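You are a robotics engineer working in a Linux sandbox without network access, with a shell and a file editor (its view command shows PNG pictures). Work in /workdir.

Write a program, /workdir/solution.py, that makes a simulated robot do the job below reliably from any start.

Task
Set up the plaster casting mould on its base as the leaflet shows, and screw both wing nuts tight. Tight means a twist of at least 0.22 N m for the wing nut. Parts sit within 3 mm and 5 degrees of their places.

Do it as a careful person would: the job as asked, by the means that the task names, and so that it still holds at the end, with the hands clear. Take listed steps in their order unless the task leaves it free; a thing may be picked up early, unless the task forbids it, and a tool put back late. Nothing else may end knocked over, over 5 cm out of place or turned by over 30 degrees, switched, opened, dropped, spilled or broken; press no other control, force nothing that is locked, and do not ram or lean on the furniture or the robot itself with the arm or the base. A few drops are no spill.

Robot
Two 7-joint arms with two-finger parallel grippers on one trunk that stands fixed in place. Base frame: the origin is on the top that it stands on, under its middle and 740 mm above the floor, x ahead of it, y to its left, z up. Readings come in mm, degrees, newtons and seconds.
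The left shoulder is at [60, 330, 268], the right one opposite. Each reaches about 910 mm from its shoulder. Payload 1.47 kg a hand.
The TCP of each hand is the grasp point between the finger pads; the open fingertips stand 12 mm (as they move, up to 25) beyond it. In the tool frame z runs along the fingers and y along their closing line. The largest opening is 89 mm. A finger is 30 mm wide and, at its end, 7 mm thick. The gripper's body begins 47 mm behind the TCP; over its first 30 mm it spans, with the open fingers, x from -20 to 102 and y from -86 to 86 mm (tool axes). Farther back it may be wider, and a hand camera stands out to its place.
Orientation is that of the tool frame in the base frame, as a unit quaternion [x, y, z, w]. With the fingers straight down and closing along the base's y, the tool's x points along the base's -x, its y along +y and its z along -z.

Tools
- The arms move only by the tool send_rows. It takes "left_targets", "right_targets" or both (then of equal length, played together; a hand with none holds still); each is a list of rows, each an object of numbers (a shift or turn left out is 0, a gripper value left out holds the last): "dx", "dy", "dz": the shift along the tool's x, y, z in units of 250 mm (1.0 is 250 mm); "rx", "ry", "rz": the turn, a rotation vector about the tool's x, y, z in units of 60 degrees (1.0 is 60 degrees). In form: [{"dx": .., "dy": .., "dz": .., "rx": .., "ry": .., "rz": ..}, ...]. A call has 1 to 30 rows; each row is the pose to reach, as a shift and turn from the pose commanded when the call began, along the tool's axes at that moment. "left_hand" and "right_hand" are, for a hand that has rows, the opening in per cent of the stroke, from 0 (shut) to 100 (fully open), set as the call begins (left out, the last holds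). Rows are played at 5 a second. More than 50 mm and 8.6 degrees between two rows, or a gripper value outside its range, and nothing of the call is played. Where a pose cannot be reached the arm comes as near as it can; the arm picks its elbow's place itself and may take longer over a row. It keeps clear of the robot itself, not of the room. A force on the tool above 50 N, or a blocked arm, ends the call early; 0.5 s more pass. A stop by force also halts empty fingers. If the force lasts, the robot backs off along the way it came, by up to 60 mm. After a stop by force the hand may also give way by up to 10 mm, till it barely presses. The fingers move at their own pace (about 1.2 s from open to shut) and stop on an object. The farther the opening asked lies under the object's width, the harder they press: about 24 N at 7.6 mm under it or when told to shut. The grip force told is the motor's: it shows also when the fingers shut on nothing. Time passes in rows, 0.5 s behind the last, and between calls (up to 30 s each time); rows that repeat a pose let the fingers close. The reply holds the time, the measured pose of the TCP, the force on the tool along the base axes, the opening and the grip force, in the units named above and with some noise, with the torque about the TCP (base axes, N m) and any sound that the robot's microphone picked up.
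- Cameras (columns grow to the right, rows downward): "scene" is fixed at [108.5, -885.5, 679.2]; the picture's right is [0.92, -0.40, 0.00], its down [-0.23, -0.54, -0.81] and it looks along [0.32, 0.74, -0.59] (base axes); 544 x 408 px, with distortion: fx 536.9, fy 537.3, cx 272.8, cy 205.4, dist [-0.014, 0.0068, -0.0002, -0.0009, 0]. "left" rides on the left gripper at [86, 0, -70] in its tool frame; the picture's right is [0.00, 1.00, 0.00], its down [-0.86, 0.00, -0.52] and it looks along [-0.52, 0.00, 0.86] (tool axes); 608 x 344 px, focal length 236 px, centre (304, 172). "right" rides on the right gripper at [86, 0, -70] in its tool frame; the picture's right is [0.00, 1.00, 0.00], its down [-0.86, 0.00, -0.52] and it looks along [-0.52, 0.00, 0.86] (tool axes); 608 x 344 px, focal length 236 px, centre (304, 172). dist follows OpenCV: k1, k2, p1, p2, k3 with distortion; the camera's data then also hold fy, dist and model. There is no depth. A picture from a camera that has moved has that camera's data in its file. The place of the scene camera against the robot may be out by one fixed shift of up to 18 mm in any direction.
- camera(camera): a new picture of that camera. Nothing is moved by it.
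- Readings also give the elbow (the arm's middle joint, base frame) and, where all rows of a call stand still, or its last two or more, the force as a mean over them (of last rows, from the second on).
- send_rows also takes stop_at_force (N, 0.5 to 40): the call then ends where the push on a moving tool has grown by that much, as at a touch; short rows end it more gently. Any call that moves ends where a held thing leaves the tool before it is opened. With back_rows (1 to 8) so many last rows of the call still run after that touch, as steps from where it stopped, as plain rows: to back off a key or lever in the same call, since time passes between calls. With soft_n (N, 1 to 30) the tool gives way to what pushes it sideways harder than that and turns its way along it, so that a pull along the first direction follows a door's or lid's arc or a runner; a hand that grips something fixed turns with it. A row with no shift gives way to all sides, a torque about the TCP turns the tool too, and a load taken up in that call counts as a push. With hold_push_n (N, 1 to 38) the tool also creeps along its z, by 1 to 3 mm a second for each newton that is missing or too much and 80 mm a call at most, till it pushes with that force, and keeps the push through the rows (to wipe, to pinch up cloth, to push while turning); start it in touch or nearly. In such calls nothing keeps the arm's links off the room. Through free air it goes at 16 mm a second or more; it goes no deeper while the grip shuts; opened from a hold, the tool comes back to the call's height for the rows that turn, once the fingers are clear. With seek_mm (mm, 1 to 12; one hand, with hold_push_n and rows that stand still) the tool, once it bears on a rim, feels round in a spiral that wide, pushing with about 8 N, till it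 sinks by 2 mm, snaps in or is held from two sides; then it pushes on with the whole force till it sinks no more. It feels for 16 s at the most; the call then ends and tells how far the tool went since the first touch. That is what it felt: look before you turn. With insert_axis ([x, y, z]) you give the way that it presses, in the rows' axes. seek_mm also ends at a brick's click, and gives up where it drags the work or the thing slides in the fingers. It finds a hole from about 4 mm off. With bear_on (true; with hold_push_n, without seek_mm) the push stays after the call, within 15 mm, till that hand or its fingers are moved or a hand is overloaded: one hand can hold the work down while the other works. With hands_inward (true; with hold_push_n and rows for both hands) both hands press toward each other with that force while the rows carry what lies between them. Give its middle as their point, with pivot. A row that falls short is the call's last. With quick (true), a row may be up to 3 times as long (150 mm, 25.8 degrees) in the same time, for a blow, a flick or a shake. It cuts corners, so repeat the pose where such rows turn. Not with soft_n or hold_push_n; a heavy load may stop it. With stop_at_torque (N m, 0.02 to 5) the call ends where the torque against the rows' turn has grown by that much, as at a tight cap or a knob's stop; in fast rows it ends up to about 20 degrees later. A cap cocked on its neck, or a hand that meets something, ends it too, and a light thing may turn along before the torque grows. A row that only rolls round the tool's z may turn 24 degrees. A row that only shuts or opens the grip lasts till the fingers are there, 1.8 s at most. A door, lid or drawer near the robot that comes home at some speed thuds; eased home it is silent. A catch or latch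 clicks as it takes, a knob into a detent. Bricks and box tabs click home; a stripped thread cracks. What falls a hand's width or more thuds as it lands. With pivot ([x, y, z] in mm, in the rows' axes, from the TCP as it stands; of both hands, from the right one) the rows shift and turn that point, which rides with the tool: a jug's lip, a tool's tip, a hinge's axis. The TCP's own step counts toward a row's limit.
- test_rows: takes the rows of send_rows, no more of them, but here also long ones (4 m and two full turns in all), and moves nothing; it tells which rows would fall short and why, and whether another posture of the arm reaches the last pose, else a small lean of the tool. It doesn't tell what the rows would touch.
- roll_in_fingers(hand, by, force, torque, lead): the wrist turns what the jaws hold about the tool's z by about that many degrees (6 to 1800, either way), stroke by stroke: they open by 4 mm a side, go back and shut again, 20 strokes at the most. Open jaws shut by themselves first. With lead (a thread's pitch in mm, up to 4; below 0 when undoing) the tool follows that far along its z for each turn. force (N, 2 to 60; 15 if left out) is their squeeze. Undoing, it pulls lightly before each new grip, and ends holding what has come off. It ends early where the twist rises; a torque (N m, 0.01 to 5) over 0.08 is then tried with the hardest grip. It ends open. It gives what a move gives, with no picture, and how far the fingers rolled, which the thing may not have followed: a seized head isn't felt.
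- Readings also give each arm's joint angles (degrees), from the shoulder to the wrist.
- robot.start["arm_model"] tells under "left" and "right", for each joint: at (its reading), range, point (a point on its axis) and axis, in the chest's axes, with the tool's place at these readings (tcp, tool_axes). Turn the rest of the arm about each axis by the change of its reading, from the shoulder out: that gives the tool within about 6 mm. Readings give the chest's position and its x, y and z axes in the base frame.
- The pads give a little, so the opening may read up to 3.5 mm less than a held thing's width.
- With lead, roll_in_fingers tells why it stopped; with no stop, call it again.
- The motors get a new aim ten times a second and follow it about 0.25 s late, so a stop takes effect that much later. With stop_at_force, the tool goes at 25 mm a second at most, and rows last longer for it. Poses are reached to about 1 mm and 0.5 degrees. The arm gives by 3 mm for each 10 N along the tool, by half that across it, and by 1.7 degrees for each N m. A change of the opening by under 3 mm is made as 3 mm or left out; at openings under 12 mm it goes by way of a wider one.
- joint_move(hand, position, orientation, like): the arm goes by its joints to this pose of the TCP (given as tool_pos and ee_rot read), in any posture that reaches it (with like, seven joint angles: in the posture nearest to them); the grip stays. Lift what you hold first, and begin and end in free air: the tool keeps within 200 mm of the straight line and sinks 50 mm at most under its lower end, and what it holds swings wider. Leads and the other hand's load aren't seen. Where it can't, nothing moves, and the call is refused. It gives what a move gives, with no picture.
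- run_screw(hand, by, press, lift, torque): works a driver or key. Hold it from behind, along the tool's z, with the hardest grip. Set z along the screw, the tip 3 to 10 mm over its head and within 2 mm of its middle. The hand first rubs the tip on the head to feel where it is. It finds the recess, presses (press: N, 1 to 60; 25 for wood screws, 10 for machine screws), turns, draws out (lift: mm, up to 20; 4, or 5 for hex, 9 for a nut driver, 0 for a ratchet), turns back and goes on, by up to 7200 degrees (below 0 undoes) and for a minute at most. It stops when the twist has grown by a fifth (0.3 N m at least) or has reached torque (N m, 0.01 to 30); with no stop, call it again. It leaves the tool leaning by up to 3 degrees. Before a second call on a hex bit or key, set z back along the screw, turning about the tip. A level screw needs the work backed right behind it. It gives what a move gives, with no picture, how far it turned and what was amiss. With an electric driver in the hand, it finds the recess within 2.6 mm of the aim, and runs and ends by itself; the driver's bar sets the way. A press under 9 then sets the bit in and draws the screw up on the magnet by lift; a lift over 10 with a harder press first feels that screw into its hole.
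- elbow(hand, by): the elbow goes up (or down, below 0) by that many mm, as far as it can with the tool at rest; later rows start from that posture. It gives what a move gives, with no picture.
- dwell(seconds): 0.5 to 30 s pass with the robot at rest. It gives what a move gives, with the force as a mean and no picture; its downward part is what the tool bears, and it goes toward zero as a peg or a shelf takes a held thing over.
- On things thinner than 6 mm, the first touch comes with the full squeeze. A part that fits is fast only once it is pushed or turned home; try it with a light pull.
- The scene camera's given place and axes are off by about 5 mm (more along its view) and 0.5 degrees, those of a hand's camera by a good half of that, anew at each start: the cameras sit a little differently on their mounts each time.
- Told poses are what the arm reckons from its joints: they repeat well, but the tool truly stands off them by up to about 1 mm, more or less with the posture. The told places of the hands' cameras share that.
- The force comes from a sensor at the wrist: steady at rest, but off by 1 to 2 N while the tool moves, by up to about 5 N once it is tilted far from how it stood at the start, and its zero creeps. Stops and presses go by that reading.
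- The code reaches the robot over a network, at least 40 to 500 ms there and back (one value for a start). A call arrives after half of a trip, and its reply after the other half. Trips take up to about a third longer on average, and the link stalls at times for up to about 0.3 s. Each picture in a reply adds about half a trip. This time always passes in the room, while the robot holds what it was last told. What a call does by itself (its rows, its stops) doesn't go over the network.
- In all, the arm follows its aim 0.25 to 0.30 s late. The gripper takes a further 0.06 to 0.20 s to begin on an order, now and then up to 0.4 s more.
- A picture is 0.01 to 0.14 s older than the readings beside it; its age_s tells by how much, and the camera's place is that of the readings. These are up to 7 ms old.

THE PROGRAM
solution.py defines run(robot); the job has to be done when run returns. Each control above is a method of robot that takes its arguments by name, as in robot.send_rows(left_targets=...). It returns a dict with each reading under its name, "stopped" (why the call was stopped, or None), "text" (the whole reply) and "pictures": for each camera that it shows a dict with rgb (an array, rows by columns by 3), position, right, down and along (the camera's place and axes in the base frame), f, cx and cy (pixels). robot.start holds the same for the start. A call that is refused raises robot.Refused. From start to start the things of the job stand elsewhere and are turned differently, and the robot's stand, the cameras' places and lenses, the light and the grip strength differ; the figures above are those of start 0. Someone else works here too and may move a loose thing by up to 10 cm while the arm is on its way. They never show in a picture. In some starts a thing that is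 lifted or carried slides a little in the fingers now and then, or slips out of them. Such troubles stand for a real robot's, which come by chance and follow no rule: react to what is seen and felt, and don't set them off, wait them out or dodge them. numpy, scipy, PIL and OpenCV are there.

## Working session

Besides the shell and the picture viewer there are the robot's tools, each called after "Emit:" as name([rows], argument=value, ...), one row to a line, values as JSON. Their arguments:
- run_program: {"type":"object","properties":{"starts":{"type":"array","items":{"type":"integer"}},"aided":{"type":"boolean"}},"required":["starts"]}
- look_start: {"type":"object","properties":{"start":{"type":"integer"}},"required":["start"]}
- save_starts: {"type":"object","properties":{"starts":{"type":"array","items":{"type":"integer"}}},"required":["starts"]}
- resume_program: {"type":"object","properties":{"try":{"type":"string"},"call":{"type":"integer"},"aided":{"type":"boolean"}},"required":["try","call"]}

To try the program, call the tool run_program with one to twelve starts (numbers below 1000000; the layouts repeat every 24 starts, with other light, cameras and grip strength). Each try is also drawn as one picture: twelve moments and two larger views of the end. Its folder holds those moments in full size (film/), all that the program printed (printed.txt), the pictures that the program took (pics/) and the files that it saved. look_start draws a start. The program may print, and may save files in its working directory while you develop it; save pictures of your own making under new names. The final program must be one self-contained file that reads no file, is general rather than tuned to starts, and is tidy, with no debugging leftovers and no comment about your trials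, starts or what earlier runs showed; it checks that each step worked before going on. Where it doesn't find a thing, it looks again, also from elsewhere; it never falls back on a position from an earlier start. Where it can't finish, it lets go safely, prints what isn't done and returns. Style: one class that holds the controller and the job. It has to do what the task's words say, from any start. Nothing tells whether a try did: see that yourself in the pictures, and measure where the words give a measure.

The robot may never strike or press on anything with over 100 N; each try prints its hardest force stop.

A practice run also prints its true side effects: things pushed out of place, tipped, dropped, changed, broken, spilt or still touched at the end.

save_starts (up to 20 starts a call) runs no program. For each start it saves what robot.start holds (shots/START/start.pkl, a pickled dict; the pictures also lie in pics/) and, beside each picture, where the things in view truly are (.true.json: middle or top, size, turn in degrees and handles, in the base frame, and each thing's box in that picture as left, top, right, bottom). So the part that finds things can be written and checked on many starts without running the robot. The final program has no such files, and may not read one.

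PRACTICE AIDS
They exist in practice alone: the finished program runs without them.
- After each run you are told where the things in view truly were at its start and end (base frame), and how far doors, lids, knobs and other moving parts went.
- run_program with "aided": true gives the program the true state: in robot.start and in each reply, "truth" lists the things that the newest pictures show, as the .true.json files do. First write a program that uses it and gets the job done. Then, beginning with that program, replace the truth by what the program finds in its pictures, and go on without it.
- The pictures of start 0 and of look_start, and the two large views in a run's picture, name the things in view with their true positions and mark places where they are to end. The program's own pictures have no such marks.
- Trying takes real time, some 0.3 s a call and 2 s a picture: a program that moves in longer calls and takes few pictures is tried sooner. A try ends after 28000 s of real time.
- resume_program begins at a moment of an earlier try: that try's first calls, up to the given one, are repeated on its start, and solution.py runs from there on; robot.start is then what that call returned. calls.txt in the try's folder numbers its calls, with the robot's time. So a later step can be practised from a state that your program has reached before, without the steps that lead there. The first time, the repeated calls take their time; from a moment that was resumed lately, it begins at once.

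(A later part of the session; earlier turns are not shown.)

View /workdir/v/a.png

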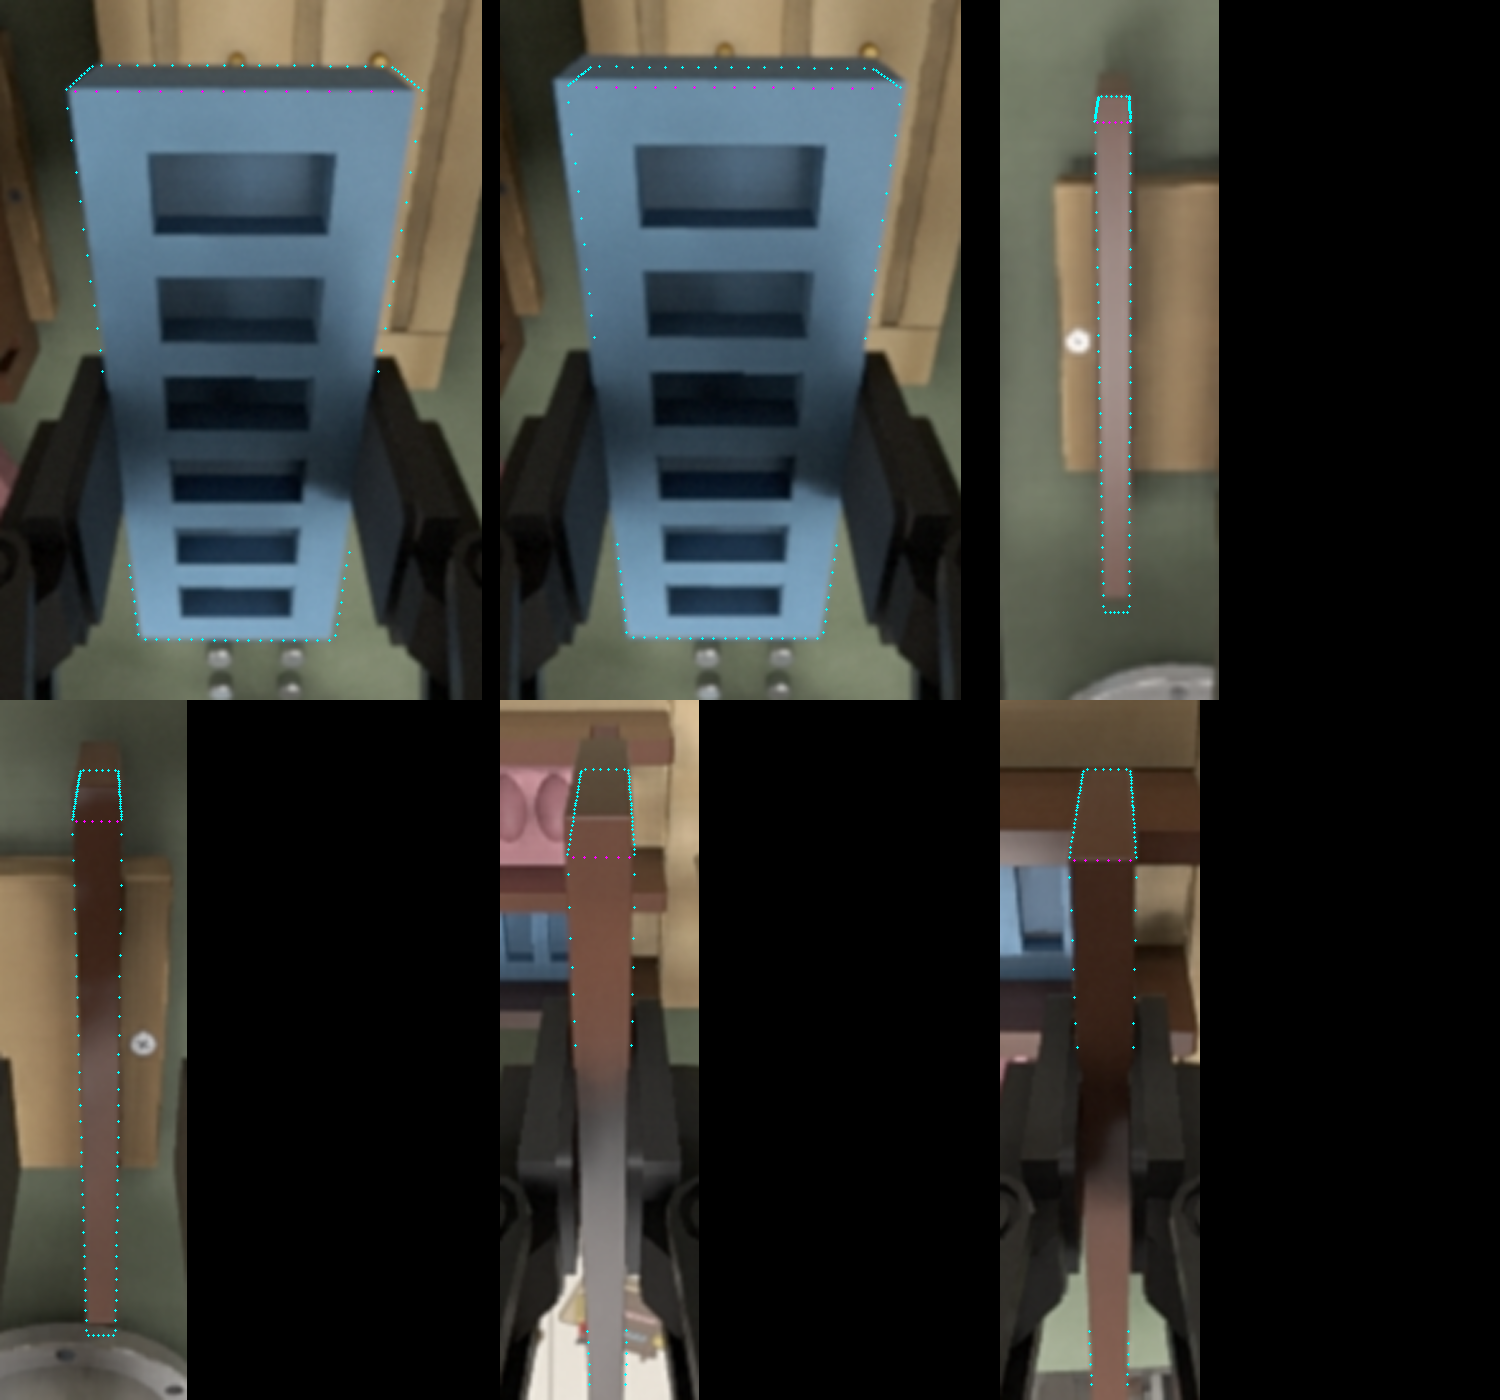

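```bash
cd /workdir; ls; wc -l src/*.py; cat src/vis.py
```

```text
base2.npy
build.py
ex1.py
ex2.py
ex3.py
ex4.py
exh.py
lg.py
lib0.py
mont.py
mountL2.npy
overview.py
pics
pv.py
rect.py
rp.py
runs
shots
solution.py
src
start0
t1.py
t10.py
t11.py
t12.py
t13.py
t14.py
t15.py
t16.py
t17.py
t2.py
t3.py
t4.py
t5.py
t6.py
t7.py
t8.py
t9.py
tv.py
v
   61 src/arm.py
   28 src/dev.py
  573 src/job.py
   27 src/main.py
    8 src/main_survey.py
  503 src/vis.py
 1200 total
"""Sets up the plaster casting mould as its leaflet shows and screws both wing nuts tight.

Lengths are in mm, angles in degrees, poses are 4 x 4 matrices in the base frame.
"""
from collections import Counter
from functools import lru_cache, partial
from types import SimpleNamespace as Record

import cv2
import numpy as np
from scipy.spatial import ConvexHull
from scipy.spatial.transform import Rotation

X, Y, Z = np.eye(3)


# ---------------------------------------------------------------- poses

def shift(x=0.0, y=0.0, z=0.0):
    pose = np.eye(4)
    pose[:3, 3] = x, y, z
    return pose


def turn(axis, degrees):
    pose = np.eye(4)
    pose[:3, :3] = cv2.Rodrigues(np.radians(degrees) * np.asarray(axis, float))[0]
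    return pose


def nudge(step):
    """The pose for a shift (first three numbers) and a rotation vector (last three)."""
    return shift(*step[:3]) @ turn(step[3:], 1.0)


def step_of(pose):
    return np.r_[pose[:3, 3], Rotation.from_matrix(pose[:3, :3]).as_rotvec(degrees=True)]


def inverse(pose):
    return np.linalg.inv(pose)


def carry(pose, points):
    return np.asarray(points, float) @ pose[:3, :3].T + pose[:3, 3]


def heading(pose):
    return np.degrees(np.arctan2(pose[1, 0], pose[0, 0]))


def wrap(degrees, period=360.0):
    return (degrees + period / 2) % period - period / 2


def length(vectors):
    return np.linalg.norm(vectors, axis=-1)


def unit(vectors):
    return vectors / (length(vectors)[..., None] + 1e-12)


# ---------------------------------------------------------------- shapes, as unions of convex solids

def box(x, y, z):
    return np.array([[a, b, c] for a in x for b in y for c in z], float)


def plate(outline, thickness):
    return np.array([[x, side * thickness / 2, z] for x, z in outline for side in (-1, 1)], float)


def post(x, radius, z, sides=16):
    angles = np.arange(sides) * 2 * np.pi / sides
    return np.array([[x + radius * np.cos(a), radius * np.sin(a), c] for a in angles for c in z])


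def bevelled(x0, x1, z0, z1, bevel, thickness):
    """A plate with its two corners at z1 cut off."""
    below = z1 - bevel * np.sign(z1 - z0)
    return plate([(x0, z0), (x1, z0), (x1, below), (x1 - bevel, z1), (x0 + bevel, z1), (x0, below)], thickness)


def make_shape(solids, spacing=3.0):
    """The faces of each solid, points spread along all edges, and points well inside."""
    faces, points, along, core = [], [], [], []
    for corners in solids:
        hull, first = ConvexHull(corners), len(points)
        faces.append(np.unique(hull.equations.round(5), axis=0))
        for i, neighbours in enumerate(hull.neighbors):
            for k, j in enumerate(neighbours):
                if i < j and hull.equations[i, :3] @ hull.equations[j, :3] < 0.999:
                    a, b = corners[np.delete(hull.simplices[i], k)]
                    count = max(1, round(min(length(b - a) / spacing, 2.5 * length(b - a) ** 0.5)))
                    points += [a + (b - a) * (n + 0.5) / count for n in range(count)]
                    along += [unit(b - a)] * count
        core += [(point + corners.mean(0)) / 2 for point in points[first::3]]
    corners = np.vstack(solids)
    middle = (corners.min(0) + corners.max(0)) / 2
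    return Record(faces=faces, corners=corners, points=np.array(points), along=np.array(along), core=np.array(core),
                  middle=middle, radius=length(corners - middle).max())


def cast(shape, eye, targets):
    """Where the rays from eye to the targets first meet the shape (1 is at the target), and its normal there."""
    rays = targets - eye
    first, normal = np.full(len(rays), np.inf), np.zeros((len(rays), 3))
    for faces in shape.faces:
        slope = rays @ faces[:, :3].T + 1e-12
        reach = -(faces[:, :3] @ eye + faces[:, 3]) / slope
        entering = np.where(slope < 0, reach, -np.inf)
        enter = entering.max(1)
        hit = (enter < np.where(slope > 0, reach, np.inf).min(1)) & (enter > 0) & (enter < first)
        first[hit] = enter[hit]
        normal[hit] = faces[entering[hit].argmax(1), :3]
    return first, normal


def depth_in(shape, points):
    """How deep each point lies in the shape; below zero outside it."""
    return np.max([-(points @ faces[:, :3].T + faces[:, 3]).max(1) for faces in shape.faces], axis=0)


def clearance(shape, pose, others, most=25.0, by="points"):
    """The least room between the shape and the others, up to most; by "core" it tells how deeply they overlap."""
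    for other, place in others:
        relative = inverse(pose) @ place
        if length(carry(relative, other.middle) - shape.middle) < shape.radius + other.radius + most:
            for solid, points in ((shape, carry(relative, getattr(other, by))),
                                  (other, carry(inverse(relative), getattr(shape, by)))):
                near = ((points > solid.corners.min(0) - most) & (points < solid.corners.max(0) + most)).all(1)
                if near.any():
                    most = min(most, -depth_in(solid, points[near]).max())
                if most < -2:
                    return most
    return most


def visible_edges(shape, eye, margin):
    """Edge points seen from eye, the way out across each, and which of them lie on the outline."""
    seen = (1 - cast(shape, eye, shape.points)[0]) * length(shape.points - eye) < 0.3
    points, across = shape.points[seen], unit(np.cross(shape.along[seen], shape.points[seen] - eye))
    offsets = np.array([-margin, -0.1, 0.1, margin])[:, None, None]
    reach, normal = cast(shape, eye, (points + offsets * across).reshape(-1, 3))
    reach, normal = np.minimum(reach.reshape(4, -1), 9.0), normal.reshape(4, -1, 3)
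    hit, step = reach < 9, abs(np.diff(reach, axis=0)) * length(points - eye) > 3
    outline = (hit[1] != hit[2]) & (hit[0] == hit[1]) & (hit[2] == hit[3])
    alike = (normal[:-1] * normal[1:]).sum(2)
    crease = hit.all(0) & ((alike[1] < 0.8) | step[1]) & (alike[0] > 0.9) & (alike[2] > 0.9)
    across = across * np.where(hit[1], 1, -1)[:, None]
    keep = outline | crease
    return points[keep], across[keep], outline[keep]


# ---------------------------------------------------------------- the parts; each has its origin under its middle

BASE_TOP, GROOVE_FLOOR, STUD_TOP = 18.0, 13.0, 88.0
STUD_X, GROOVE_Y, NOTCH_X = 113.0, 58.2, 70.5
FRAME_TOP, CLAMP_TOP, HUB_HEIGHT, RACK_FLOOR = 62.0, 72.0, 10.0, 6.0
WING = [(7.5, 1.0), (18.0, 12.5), (18.0, 18.0), (14.3, 20.0), (6.5, 10.0)]

BASE = make_shape([box((-135, 135), (-85, 85), (0, 16.5)), bevelled(-85, 85, 13, BASE_TOP, 1.5, 193)[:, [1, 0, 2]],
                   bevelled(-135, -96, 13, BASE_TOP, 1.5, 170), bevelled(96, 135, 13, BASE_TOP, 1.5, 170)], 4.0)
SEAMS = np.array([(x, y, BASE_TOP - 0.7) for x in (-95.3, 95.3) for y in range(-80, 81, 4) if abs(abs(y) - 29) < 21 or abs(y) > 66])
STUDS = make_shape([post(side * STUD_X, 4.0, (BASE_TOP, STUD_TOP), 6) for side in (-1, 1)])
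MOULD = make_shape([box((-65, 65), (-24, 24), (0, 19))], 2.0)
LONG_BOARD = make_shape([box((-95, 95), (-4.5, 4.5), (0, 27))] + [
    bevelled(a, b, 26, 49, 2, 9) for a, b in ((-95, -75.7), (-65.3, 65.3), (75.7, 95))], 1.5)
END_BOARD = make_shape([box((-80, 80), (-4.5, 4.5), (22, 44))] + [
    bevelled(a, b, 23, 0, 2, 9) for a, b in ((-80, -63.4), (-53, -5.2), (5.2, 53), (63.4, 80))], 1.5)
CLAMP = make_shape([box((-14, 14), (-12, 12), (0, 45)), box((-14, 46), (-12, 12), (44, 54))], 1.5)
NUT = make_shape([post(0, 8.0, (0, HUB_HEIGHT))] + [
    plate([(side * r, h) for r, h in WING], 3.5) for side in (-1, 1)], 1.0)
RACK = make_shape([box((-62, 62), (5.5 * side, 20 * side), (0, 22)) for side in (-1, 1)], 8.0)
LEAFLET = make_shape([plate([(-5, 0), (190, 0), (145, 265)], 430)], 10.0)

# Colour ranges against the bench's green: log(red / green), log(blue / green), blue plus half of red, brightness.
ANY = (-9.0, 9.0)
VARNISH = ((0.16, 0.68), ANY, (0.14, 0.36), (0.35, 1.5))
COLOURS = {
    "bench": [((-0.12, 0.09), (-0.20, 0.11), ANY, (0.15, 1.9))],
    "wood": [((0.12, 0.38), (-0.50, 0.09), ANY, (0.30, 3.0))],
    "pink": [((0.27, 0.75), (0.07, 0.45), (0.32, 9.0), (0.45, 3.0))],
    "blue": [((-0.90, -0.10), (0.22, 0.90), ANY, (0.25, 3.0))],
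    "varnish": [VARNISH],
    "brown": [VARNISH, ((0.33, 0.95), (-0.60, 0.10), ANY, (0.10, 0.90))],
    "yellow": [((0.12, 0.60), (-4.0, -0.50), ANY, (0.40, 3.0))],
    "steel": [((-0.05, 0.22), (0.09, 0.42), ANY, (0.25, 3.0))],
    "white": [((0.02, 0.22), (0.03, 0.35), ANY, (1.00, 3.0))],
}


# ---------------------------------------------------------------- the hand, in the tool's axes

FULL_GAP = 89.0


def fingertip(gap):
    """How far the fingertips stand beyond the TCP; their linkage swings them out as they close."""
    return np.sqrt(55.0 ** 2 - (gap / 2 - 9) ** 2) - 30.0


def finger_solids(gap, grow=0.0):
    tip, inner, solids = fingertip(gap), gap / 2, []
    width = (-16 - grow, 16 + grow)
    for side in (-1, 1):
        solids += [box(width, side * np.array([inner - grow, inner + 7 + grow]), (tip - 45, tip + grow)),
                   box(width, side * np.array([inner, inner + 13 + grow]), (tip - 45, tip - 10 + grow)),
                   np.vstack([box(width, side * np.array([inner + 1, inner + 19 + grow]), (tip - 38 + grow,)),
                              box(width, side * np.array([inner + 4, 55 + 0.36 * gap + grow]), (tip - 66, tip - 85))])]
    return solids


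@lru_cache
def hand_shape(gap):
    body = [box((-38, 38), (-56, 56), (-130, -45)), box((-62, 102), (-24, 24), (-130, -66)),
            box((-55, 55), (-55, 55), (-280, -130))]
    return make_shape(finger_solids(gap) + body, 5.0)


# ---------------------------------------------------------------- pictures

MAP_CELL = 2.0


def chroma(rgb):
    logs = np.log(cv2.GaussianBlur(rgb, (0, 0), 0.7) + 4.0)
    return logs[..., 0] - logs[..., 1], logs[..., 2] - logs[..., 1]


def bench_colour(pictures):
    """The commonest greenish colour, which all other colours are judged against."""
    rgb = np.vstack([picture["rgb"] for picture in pictures]).astype(np.float32)
    red, blue = chroma(rgb)
    chosen = (red < 0.1) & (blue < -0.08) & (red + blue < -0.16) & (rgb[..., 1] > 60)
    for spread in (0.1, 0.06, 0.04):
        chosen = (np.hypot(red - np.median(red[chosen]), blue - np.median(blue[chosen])) < spread) & (rgb[..., 1] > 60)
    return np.median(red[chosen]), np.median(blue[chosen])


def told_pose(picture):
    pose = shift(*picture["position"])
    pose[:3, :3] = Rotation.from_matrix(np.transpose([picture[axis] for axis in ("right", "down", "along")])).as_matrix()
    return pose


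def make_view(picture, bench, camera, misfit, gap):
    """camera is the camera's told pose on the tool, misfit its true pose against the told one."""
    told = told_pose(picture)
    tool = told @ inverse(camera)
    rgb = picture["rgb"].astype(np.float32)
    matrix = np.array([[picture["f"], 0, picture["cx"]], [0, picture.get("fy", picture["f"]), picture["cy"]], [0, 0, 1]])
    if "dist" in picture:
        rgb = cv2.undistort(rgb, matrix, np.asarray(picture["dist"], float))
    red, blue = np.subtract(chroma(rgb), np.float32(bench)[:, None, None])
    fingers = finger_solids(gap, 1.0)
    view = Record(rgb=cv2.GaussianBlur(rgb, (0, 0), 0.6), told=told, pose=told @ misfit, tool=tool, maps={},
                  focal=matrix[[0, 1], [0, 1]], centre=matrix[:2, 2] - 0.5, clear=np.ones_like(red),
                  tones=(red, blue, blue + red / 2, rgb.max(2) / 118), blockers=[(make_shape(fingers, 50.0), tool)])
    for corners in fingers:
        cv2.fillConvexPoly(view.clear, cv2.convexHull(project(view, carry(tool, corners)).astype(np.int32)), 0.0)
    return view


def colour_map(view, colour):
    """How well each pixel fits the colour, from 0 to 1."""
    if colour not in view.maps:
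        inside = [[np.minimum(tone - low, high - tone) / soft
                   for tone, (low, high), soft in zip(view.tones, ranges, (0.08, 0.08, 0.06, 0.1))]
                  for ranges in COLOURS[colour]]
        view.maps[colour] = np.clip(np.min(inside, axis=1).max(0) + 0.5, 0, 1).astype(np.float32)
    return view.maps[colour]


def project(view, points):
    local = (points - view.pose[:3, 3]) @ view.pose[:3, :3]
    return local[..., :2] / np.maximum(local[..., 2:], 1.0) * view.focal + view.centre


def on_level(view, pixels, height):
    """Where the pixels' rays meet the level plane at that height."""
    rays = np.c_[(pixels - view.centre) / view.focal, np.ones(len(pixels))] @ view.pose[:3, :3].T
    return view.pose[:3, 3] + rays * ((height - view.pose[2, 3]) / np.minimum(rays[:, 2], -0.05))[:, None]


def in_picture(view, pixels, border=2):
    return ((pixels > border) & (pixels < np.array(view.rgb.shape[1::-1]) - 1 - border)).all(-1)


def unblocked(view, points, blockers=()):
    free = in_picture(view, project(view, points))
    for shape, pose in [*view.blockers, *blockers]:
        eye, targets = carry(inverse(pose), view.pose[:3, 3]), carry(inverse(pose), points)
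        near = free & (length(np.cross(unit(targets - eye), shape.middle - eye)) < shape.radius)
        if near.any():
            free[near] = cast(shape, eye, targets[near])[0] > 0.998
    return free


def sample(image, pixels):
    pixels = pixels.astype(np.float32)
    return cv2.remap(image, pixels[..., 0], pixels[..., 1], cv2.INTER_LINEAR, borderMode=cv2.BORDER_REPLICATE)


def edges_in_view(view, shape, pose, blockers=()):
    """The shape's edges that nothing hides from the view."""
    eye = carry(inverse(pose), view.pose[:3, 3])
    margin = np.clip(2.0 * length(shape.corners.mean(0) - eye) / view.focal[0], 0.5, 1.6)
    points, across, outline = visible_edges(shape, eye, margin)
    sides = carry(pose, np.vstack([points - margin * across, points + margin * across]))
    free = unblocked(view, sides, blockers).reshape(2, -1).all(0)
    return points[free], across[free], outline[free]


def match(view, colour, edges, poses, band):
    """For each pose, how well the picture shows these edges to within band, from 0 to 1."""
    points, across, outline = edges
    likely, sides = colour_map(view, colour), []
    for offset in (-band, band):
        sides.append(project(view, (points + offset * across) @ poses[:, :3, :3].transpose(0, 2, 1) + poses[:, None, :3, 3]))
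    inner, outer = sample(view.rgb, sides[0]), sample(view.rgb, sides[1])
    contrast = np.clip(length(inner - outer) / (0.12 * length(inner + outer) + 4), 0, 1)
    inner, outer = sample(likely, sides[0]), sample(likely, sides[1])
    good = inner * np.where(outline, np.maximum(1 - outer, 0.6 * contrast), outer * (0.5 + 0.5 * contrast))
    return np.where(in_picture(view, sides[0], 0), good, 0.3).mean(1)


def edge_offsets(view, colour, pixels, normals, outline, reach):
    """How many pixels along its normal each edge truly lies, and how sure that is. With no outline they are dark seams."""
    steps = np.arange(-reach - 2.0, reach + 2.01, 0.5)
    line = pixels[:, None] + steps[:, None] * normals[:, None]
    tangent = normals[:, None, ::-1] * (0.8, -0.8)
    rgb = sum(sample(view.rgb, line + k * tangent) for k in (-1, 0, 1)) / 3
    likely = sum(sample(colour_map(view, colour), line + k * tangent) for k in (-1, 0, 1)) / 3
    inner, outer = likely[:, :-8], likely[:, 8:]
    if outline is None:
        slope, fits = length(rgb[:, :-6] + rgb[:, 6:]) - 2 * length(rgb[:, 3:-3]), inner * outer
    else:
        slope = length(rgb[:, 4:-2] - rgb[:, 2:-4])
        fits = np.where(outline[:, None], (0.1 + 0.9 * inner) * (1 - 0.75 * outer), 0.6 * inner * outer)
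    before, peak, after = slope[:, :-2], slope[:, 1:-1], slope[:, 2:]
    merit = (peak >= before) & (peak > after) & (peak > 2.0)
    merit = merit * fits * peak / (abs(peak) + 10) * np.exp(-0.7 * (steps[4:-4] / reach) ** 2)
    best = np.arange(len(pixels)), merit.argmax(1)
    curve = np.minimum(before[best] - 2 * peak[best] + after[best], -1e-6)
    return steps[4:-4][best[1]] + np.clip(0.25 * (before[best] - after[best]) / curve, -0.5, 0.5), merit[best]


def edge_equations(view, colour, edges, pose, reach):
    """Pixel errors of the edges, their weights, and how a nudge of the part or of the camera changes them."""
    points, across, outline = edges
    if len(points) < 5:
        return np.zeros(0), np.zeros(0), np.zeros((0, 6)), np.zeros((0, 6))
    local = carry(inverse(view.pose) @ pose, points)
    plane = across @ (view.pose[:3, :3].T @ pose[:3, :3]).T
    normals = unit(plane[:, :2])
    errors, sure = edge_offsets(view, colour, project(view, carry(pose, points)), normals, outline, reach)
    by_point = np.c_[normals, -(normals * local[:, :2]).sum(1) / local[:, 2]] * view.focal[0] / local[:, 2:]
    in_part = by_point @ view.pose[:3, :3].T @ pose[:3, :3]
    by_part = np.c_[in_part, np.radians(np.cross(points, in_part))]
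    by_camera = -np.c_[by_point, np.radians(np.cross(local, by_point))]
    return errors, sure / (1 + (errors / (0.35 * reach)) ** 2) ** 2, by_part, by_camera


def all_equations(views, kind, pose, blockers, reach):
    equations = []
    for view in views:
        equations.append(edge_equations(view, kind.colour, edges_in_view(view, kind.shape, pose, blockers), pose, reach))
        if kind.shape is BASE:
            seams = SEAMS[unblocked(view, carry(pose, SEAMS), blockers)]
            across = unit(np.cross(Y, seams - carry(inverse(pose), view.pose[:3, 3])))
            equations.append(edge_equations(view, kind.colour, (seams, across, None), pose, reach))
    return map(np.concatenate, zip(*equations))


def refine(views, kind, pose, freedom, blockers=(), reaches=(5, 3, 2, 1.5, 1.5)):
    """Fits the pose to the pictures' edges; freedom's columns are the nudges it may make, sized as is likely.

    Also tells the share of the edges that then lie within a pixel of their places."""
    total = np.zeros(freedom.shape[1])
    for reach in reaches:
        errors, weights, by_part, _ = all_equations(views, kind, pose, blockers, reach)
        slopes = by_part @ freedom
        step = np.linalg.solve(slopes.T @ (slopes * weights[:, None]) + np.eye(len(total)),
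                               slopes.T @ (errors * weights) - total)
        total += step
        pose = pose @ nudge(freedom @ step)
    return pose, (np.mean((weights > 0.04) & (abs(errors) < 1.0)) if len(errors) >= 15 else 0.0)


def calibrate(views, kind, pose, blockers):
    """How one camera truly sits against its told pose, from its views of a thing on the bench; also that thing's pose."""
    likely = np.array([10, 10, 10, 3, 3, 3, 0.3, 0.3, 0.3])
    total, misfit = np.zeros(9), np.eye(4)
    for reach in (6, 4, 3, 2, 2, 1.5, 1.5):
        errors, weights, by_part, by_camera = all_equations(views, kind, pose, blockers, reach)
        slopes = np.c_[by_part[:, [0, 1, 5]], by_camera] * likely
        step = np.linalg.solve(slopes.T @ (slopes * weights[:, None]) + np.eye(9), slopes.T @ (errors * weights) - total)
        total += step
        pose, misfit = pose @ nudge(np.insert((step * likely)[:3], 2, [0, 0, 0])), misfit @ nudge((step * likely)[3:])
        for view in views:
            view.pose = view.told @ misfit
    return misfit, pose


def level_freedom(pose, height=0.3, tilt=0.05):
    """The nudges of a part that rests on something level."""
    return np.kron(np.eye(2), pose[:3, :3].T) @ np.diag([10, 10, height, tilt, tilt, 10])


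def pivoted(pose, frame, spread):
    """The nudges of a part that shift it along the frame's axes and turn it about them."""
    relative = inverse(pose) @ frame
    axes = relative[:3, :3]
    return np.block([[axes, np.radians(np.cross(relative[:3, 3], axes.T).T)], [0 * axes, axes]]) @ np.diag(spread)


def grid(*ranges):
    return np.stack(np.meshgrid(*ranges, indexing="ij"), -1).reshape(-1, len(ranges))


def plan_map(views, colour, height, corner, size):
    """How well the views agree on the colour over a level plane, in cells of MAP_CELL from the corner on."""
    total, count = np.zeros(size[::-1], np.float32), np.zeros(size[::-1], np.float32)
    for view in views:
        lens = np.array([[view.focal[0], 0, view.centre[0], 0], [0, view.focal[1], view.centre[1], 0], [0, 0, 1, 0]])
        cells = np.array([[MAP_CELL, 0, corner[0]], [0, MAP_CELL, corner[1]], [0, 0, height], [0, 0, 1]])
        seen, likely = (cv2.warpPerspective(image, lens @ inverse(view.pose) @ cells, tuple(size),
                                            flags=cv2.INTER_LINEAR | cv2.WARP_INVERSE_MAP)
                        for image in (view.clear, view.clear * colour_map(view, colour)))
        total, count = total + likely, count + seen
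    return total / (count + 0.05)


def template_cells(radius):
    """The places in the plan of a square template's cells."""
    half = int(radius / MAP_CELL)
    return grid(*[np.arange(-half, half + 1.0) * MAP_CELL] * 2)[:, ::-1].reshape(2 * half + 1, -1, 2)


def best_fits(plan, template, yaws, area, most, apart):
    """The level poses in the area at which the template fits best; plan(corner, size) gives the map."""
    half = len(template) // 2
    size = (np.subtract(area[1], area[0]) / MAP_CELL).astype(int) + 2 * half + 1
    likely = plan(np.array(area[0]) - half * MAP_CELL, size)
    score, best_yaw = np.full(size[::-1] - 2 * half, -1.0), np.zeros(size[::-1] - 2 * half)
    for yaw in yaws:
        turned = cv2.warpAffine(np.float32(template), cv2.getRotationMatrix2D((half, half), -yaw, 1), template.shape)
        fit = cv2.matchTemplate(likely, turned, cv2.TM_CCORR)
        best_yaw[fit > score], score = yaw, np.maximum(fit, score)
    poses = []
    while len(poses) < most and score.max() > 0.15:
        row, column = np.unravel_index(score.argmax(), score.shape)
        poses.append(shift(*np.add(area[0], (column * MAP_CELL, row * MAP_CELL))) @ turn(Z, best_yaw[row, column]))
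        cv2.circle(score, (int(column), int(row)), int(apart / MAP_CELL), -1.0, -1)
    return poses


def propose(views, kind, rest, area, most):
    """The likeliest poses of a part that lies in the area as rest does, anywhere and turned any way."""
    rest = shift(*-carry(rest, kind.shape.middle)[:2]) @ rest
    corners = carry(rest, kind.shape.corners)
    cells = template_cells(length(corners[:, :2]).max() + 12)
    heights = np.linspace(corners[:, 2].min() + 1, corners[:, 2].max() - 1.7, 5)
    cuts = [depth_in(kind.shape, carry(inverse(rest), np.insert(cells.reshape(-1, 2), 2, height, 1))) for height in heights]
    best = np.argmax([(cut > -0.3).sum() * (100 + height) for cut, height in zip(cuts, heights)])
    cut = cuts[best].reshape(len(cells), -1)
    inside, around = cut > -0.3, (cut < -1.5) & (cut > -9)
    symmetric = depth_in(kind.shape, carry(inverse(rest) @ turn(Z, 180), corners)).min() > -1
    yaws = np.linspace(0, 360, 2 * int(np.clip(0.65 * len(cells), 15, 60)), endpoint=False)
    places = best_fits(partial(plan_map, views, kind.top_colour, heights[best]), inside / inside.sum() - around / around.sum(),
                       yaws[:len(yaws) // 2] if symmetric else yaws, area, most, 20)
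    return [place @ turn(Z, flip) @ rest for place in places for flip in ((0,) if symmetric else (0, 180))]


def find_leaflets(views):
    """The leaflets lean back from a straight foot, white against the bench, at the far side of the work."""
    def plan(corner, size):
        return plan_map(views, "white", 0, corner, size) - plan_map(views, "bench", 0, corner, size)
    x, y = template_cells(214).transpose(2, 0, 1)
    strip = (abs(x) < 13) & (abs(y) < 210)
    return best_fits(plan, strip * (np.sign(x) + 0.5) / strip.sum() / 2, range(-20, 21, 2), ((380, -560), (680, 640)), 2, 400)


def judge(views, kind, poses, blockers=()):
    """How well the views bear out that the part is there, from 0 to 1, for poses that lie near the first."""
    scores, weights = [np.zeros(len(poses))], [2.0]
    for view in views:
        edges = edges_in_view(view, kind.shape, poses[0], blockers)
        if len(edges[0]) >= 10:
            band = max(1.6 * length(poses[0][:3, 3] - view.pose[:3, 3]) / view.focal[0], 0.9)
            scores.append(match(view, kind.colour, edges, np.asarray(poses), band))
            weights.append(min(len(edges[0]), 60) / band)
    return np.average(scores, 0, weights)


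def settle(views, kind, pose, frame, steps, blockers=()):
    """The best of the poses that these nudges in the frame's axes lead to."""
    nudges = np.tile(np.eye(4), (len(steps) + 1, 1, 1))
    nudges[1:, :3, 3], nudges[1:, :3, :3] = steps[:, :3], Rotation.from_rotvec(steps[:, 3:], degrees=True).as_matrix()
    poses = frame @ nudges @ inverse(frame) @ pose
    return poses[np.argmax(judge(views, kind, poses, blockers) - 0.001 * np.r_[0, length(steps)])]
```

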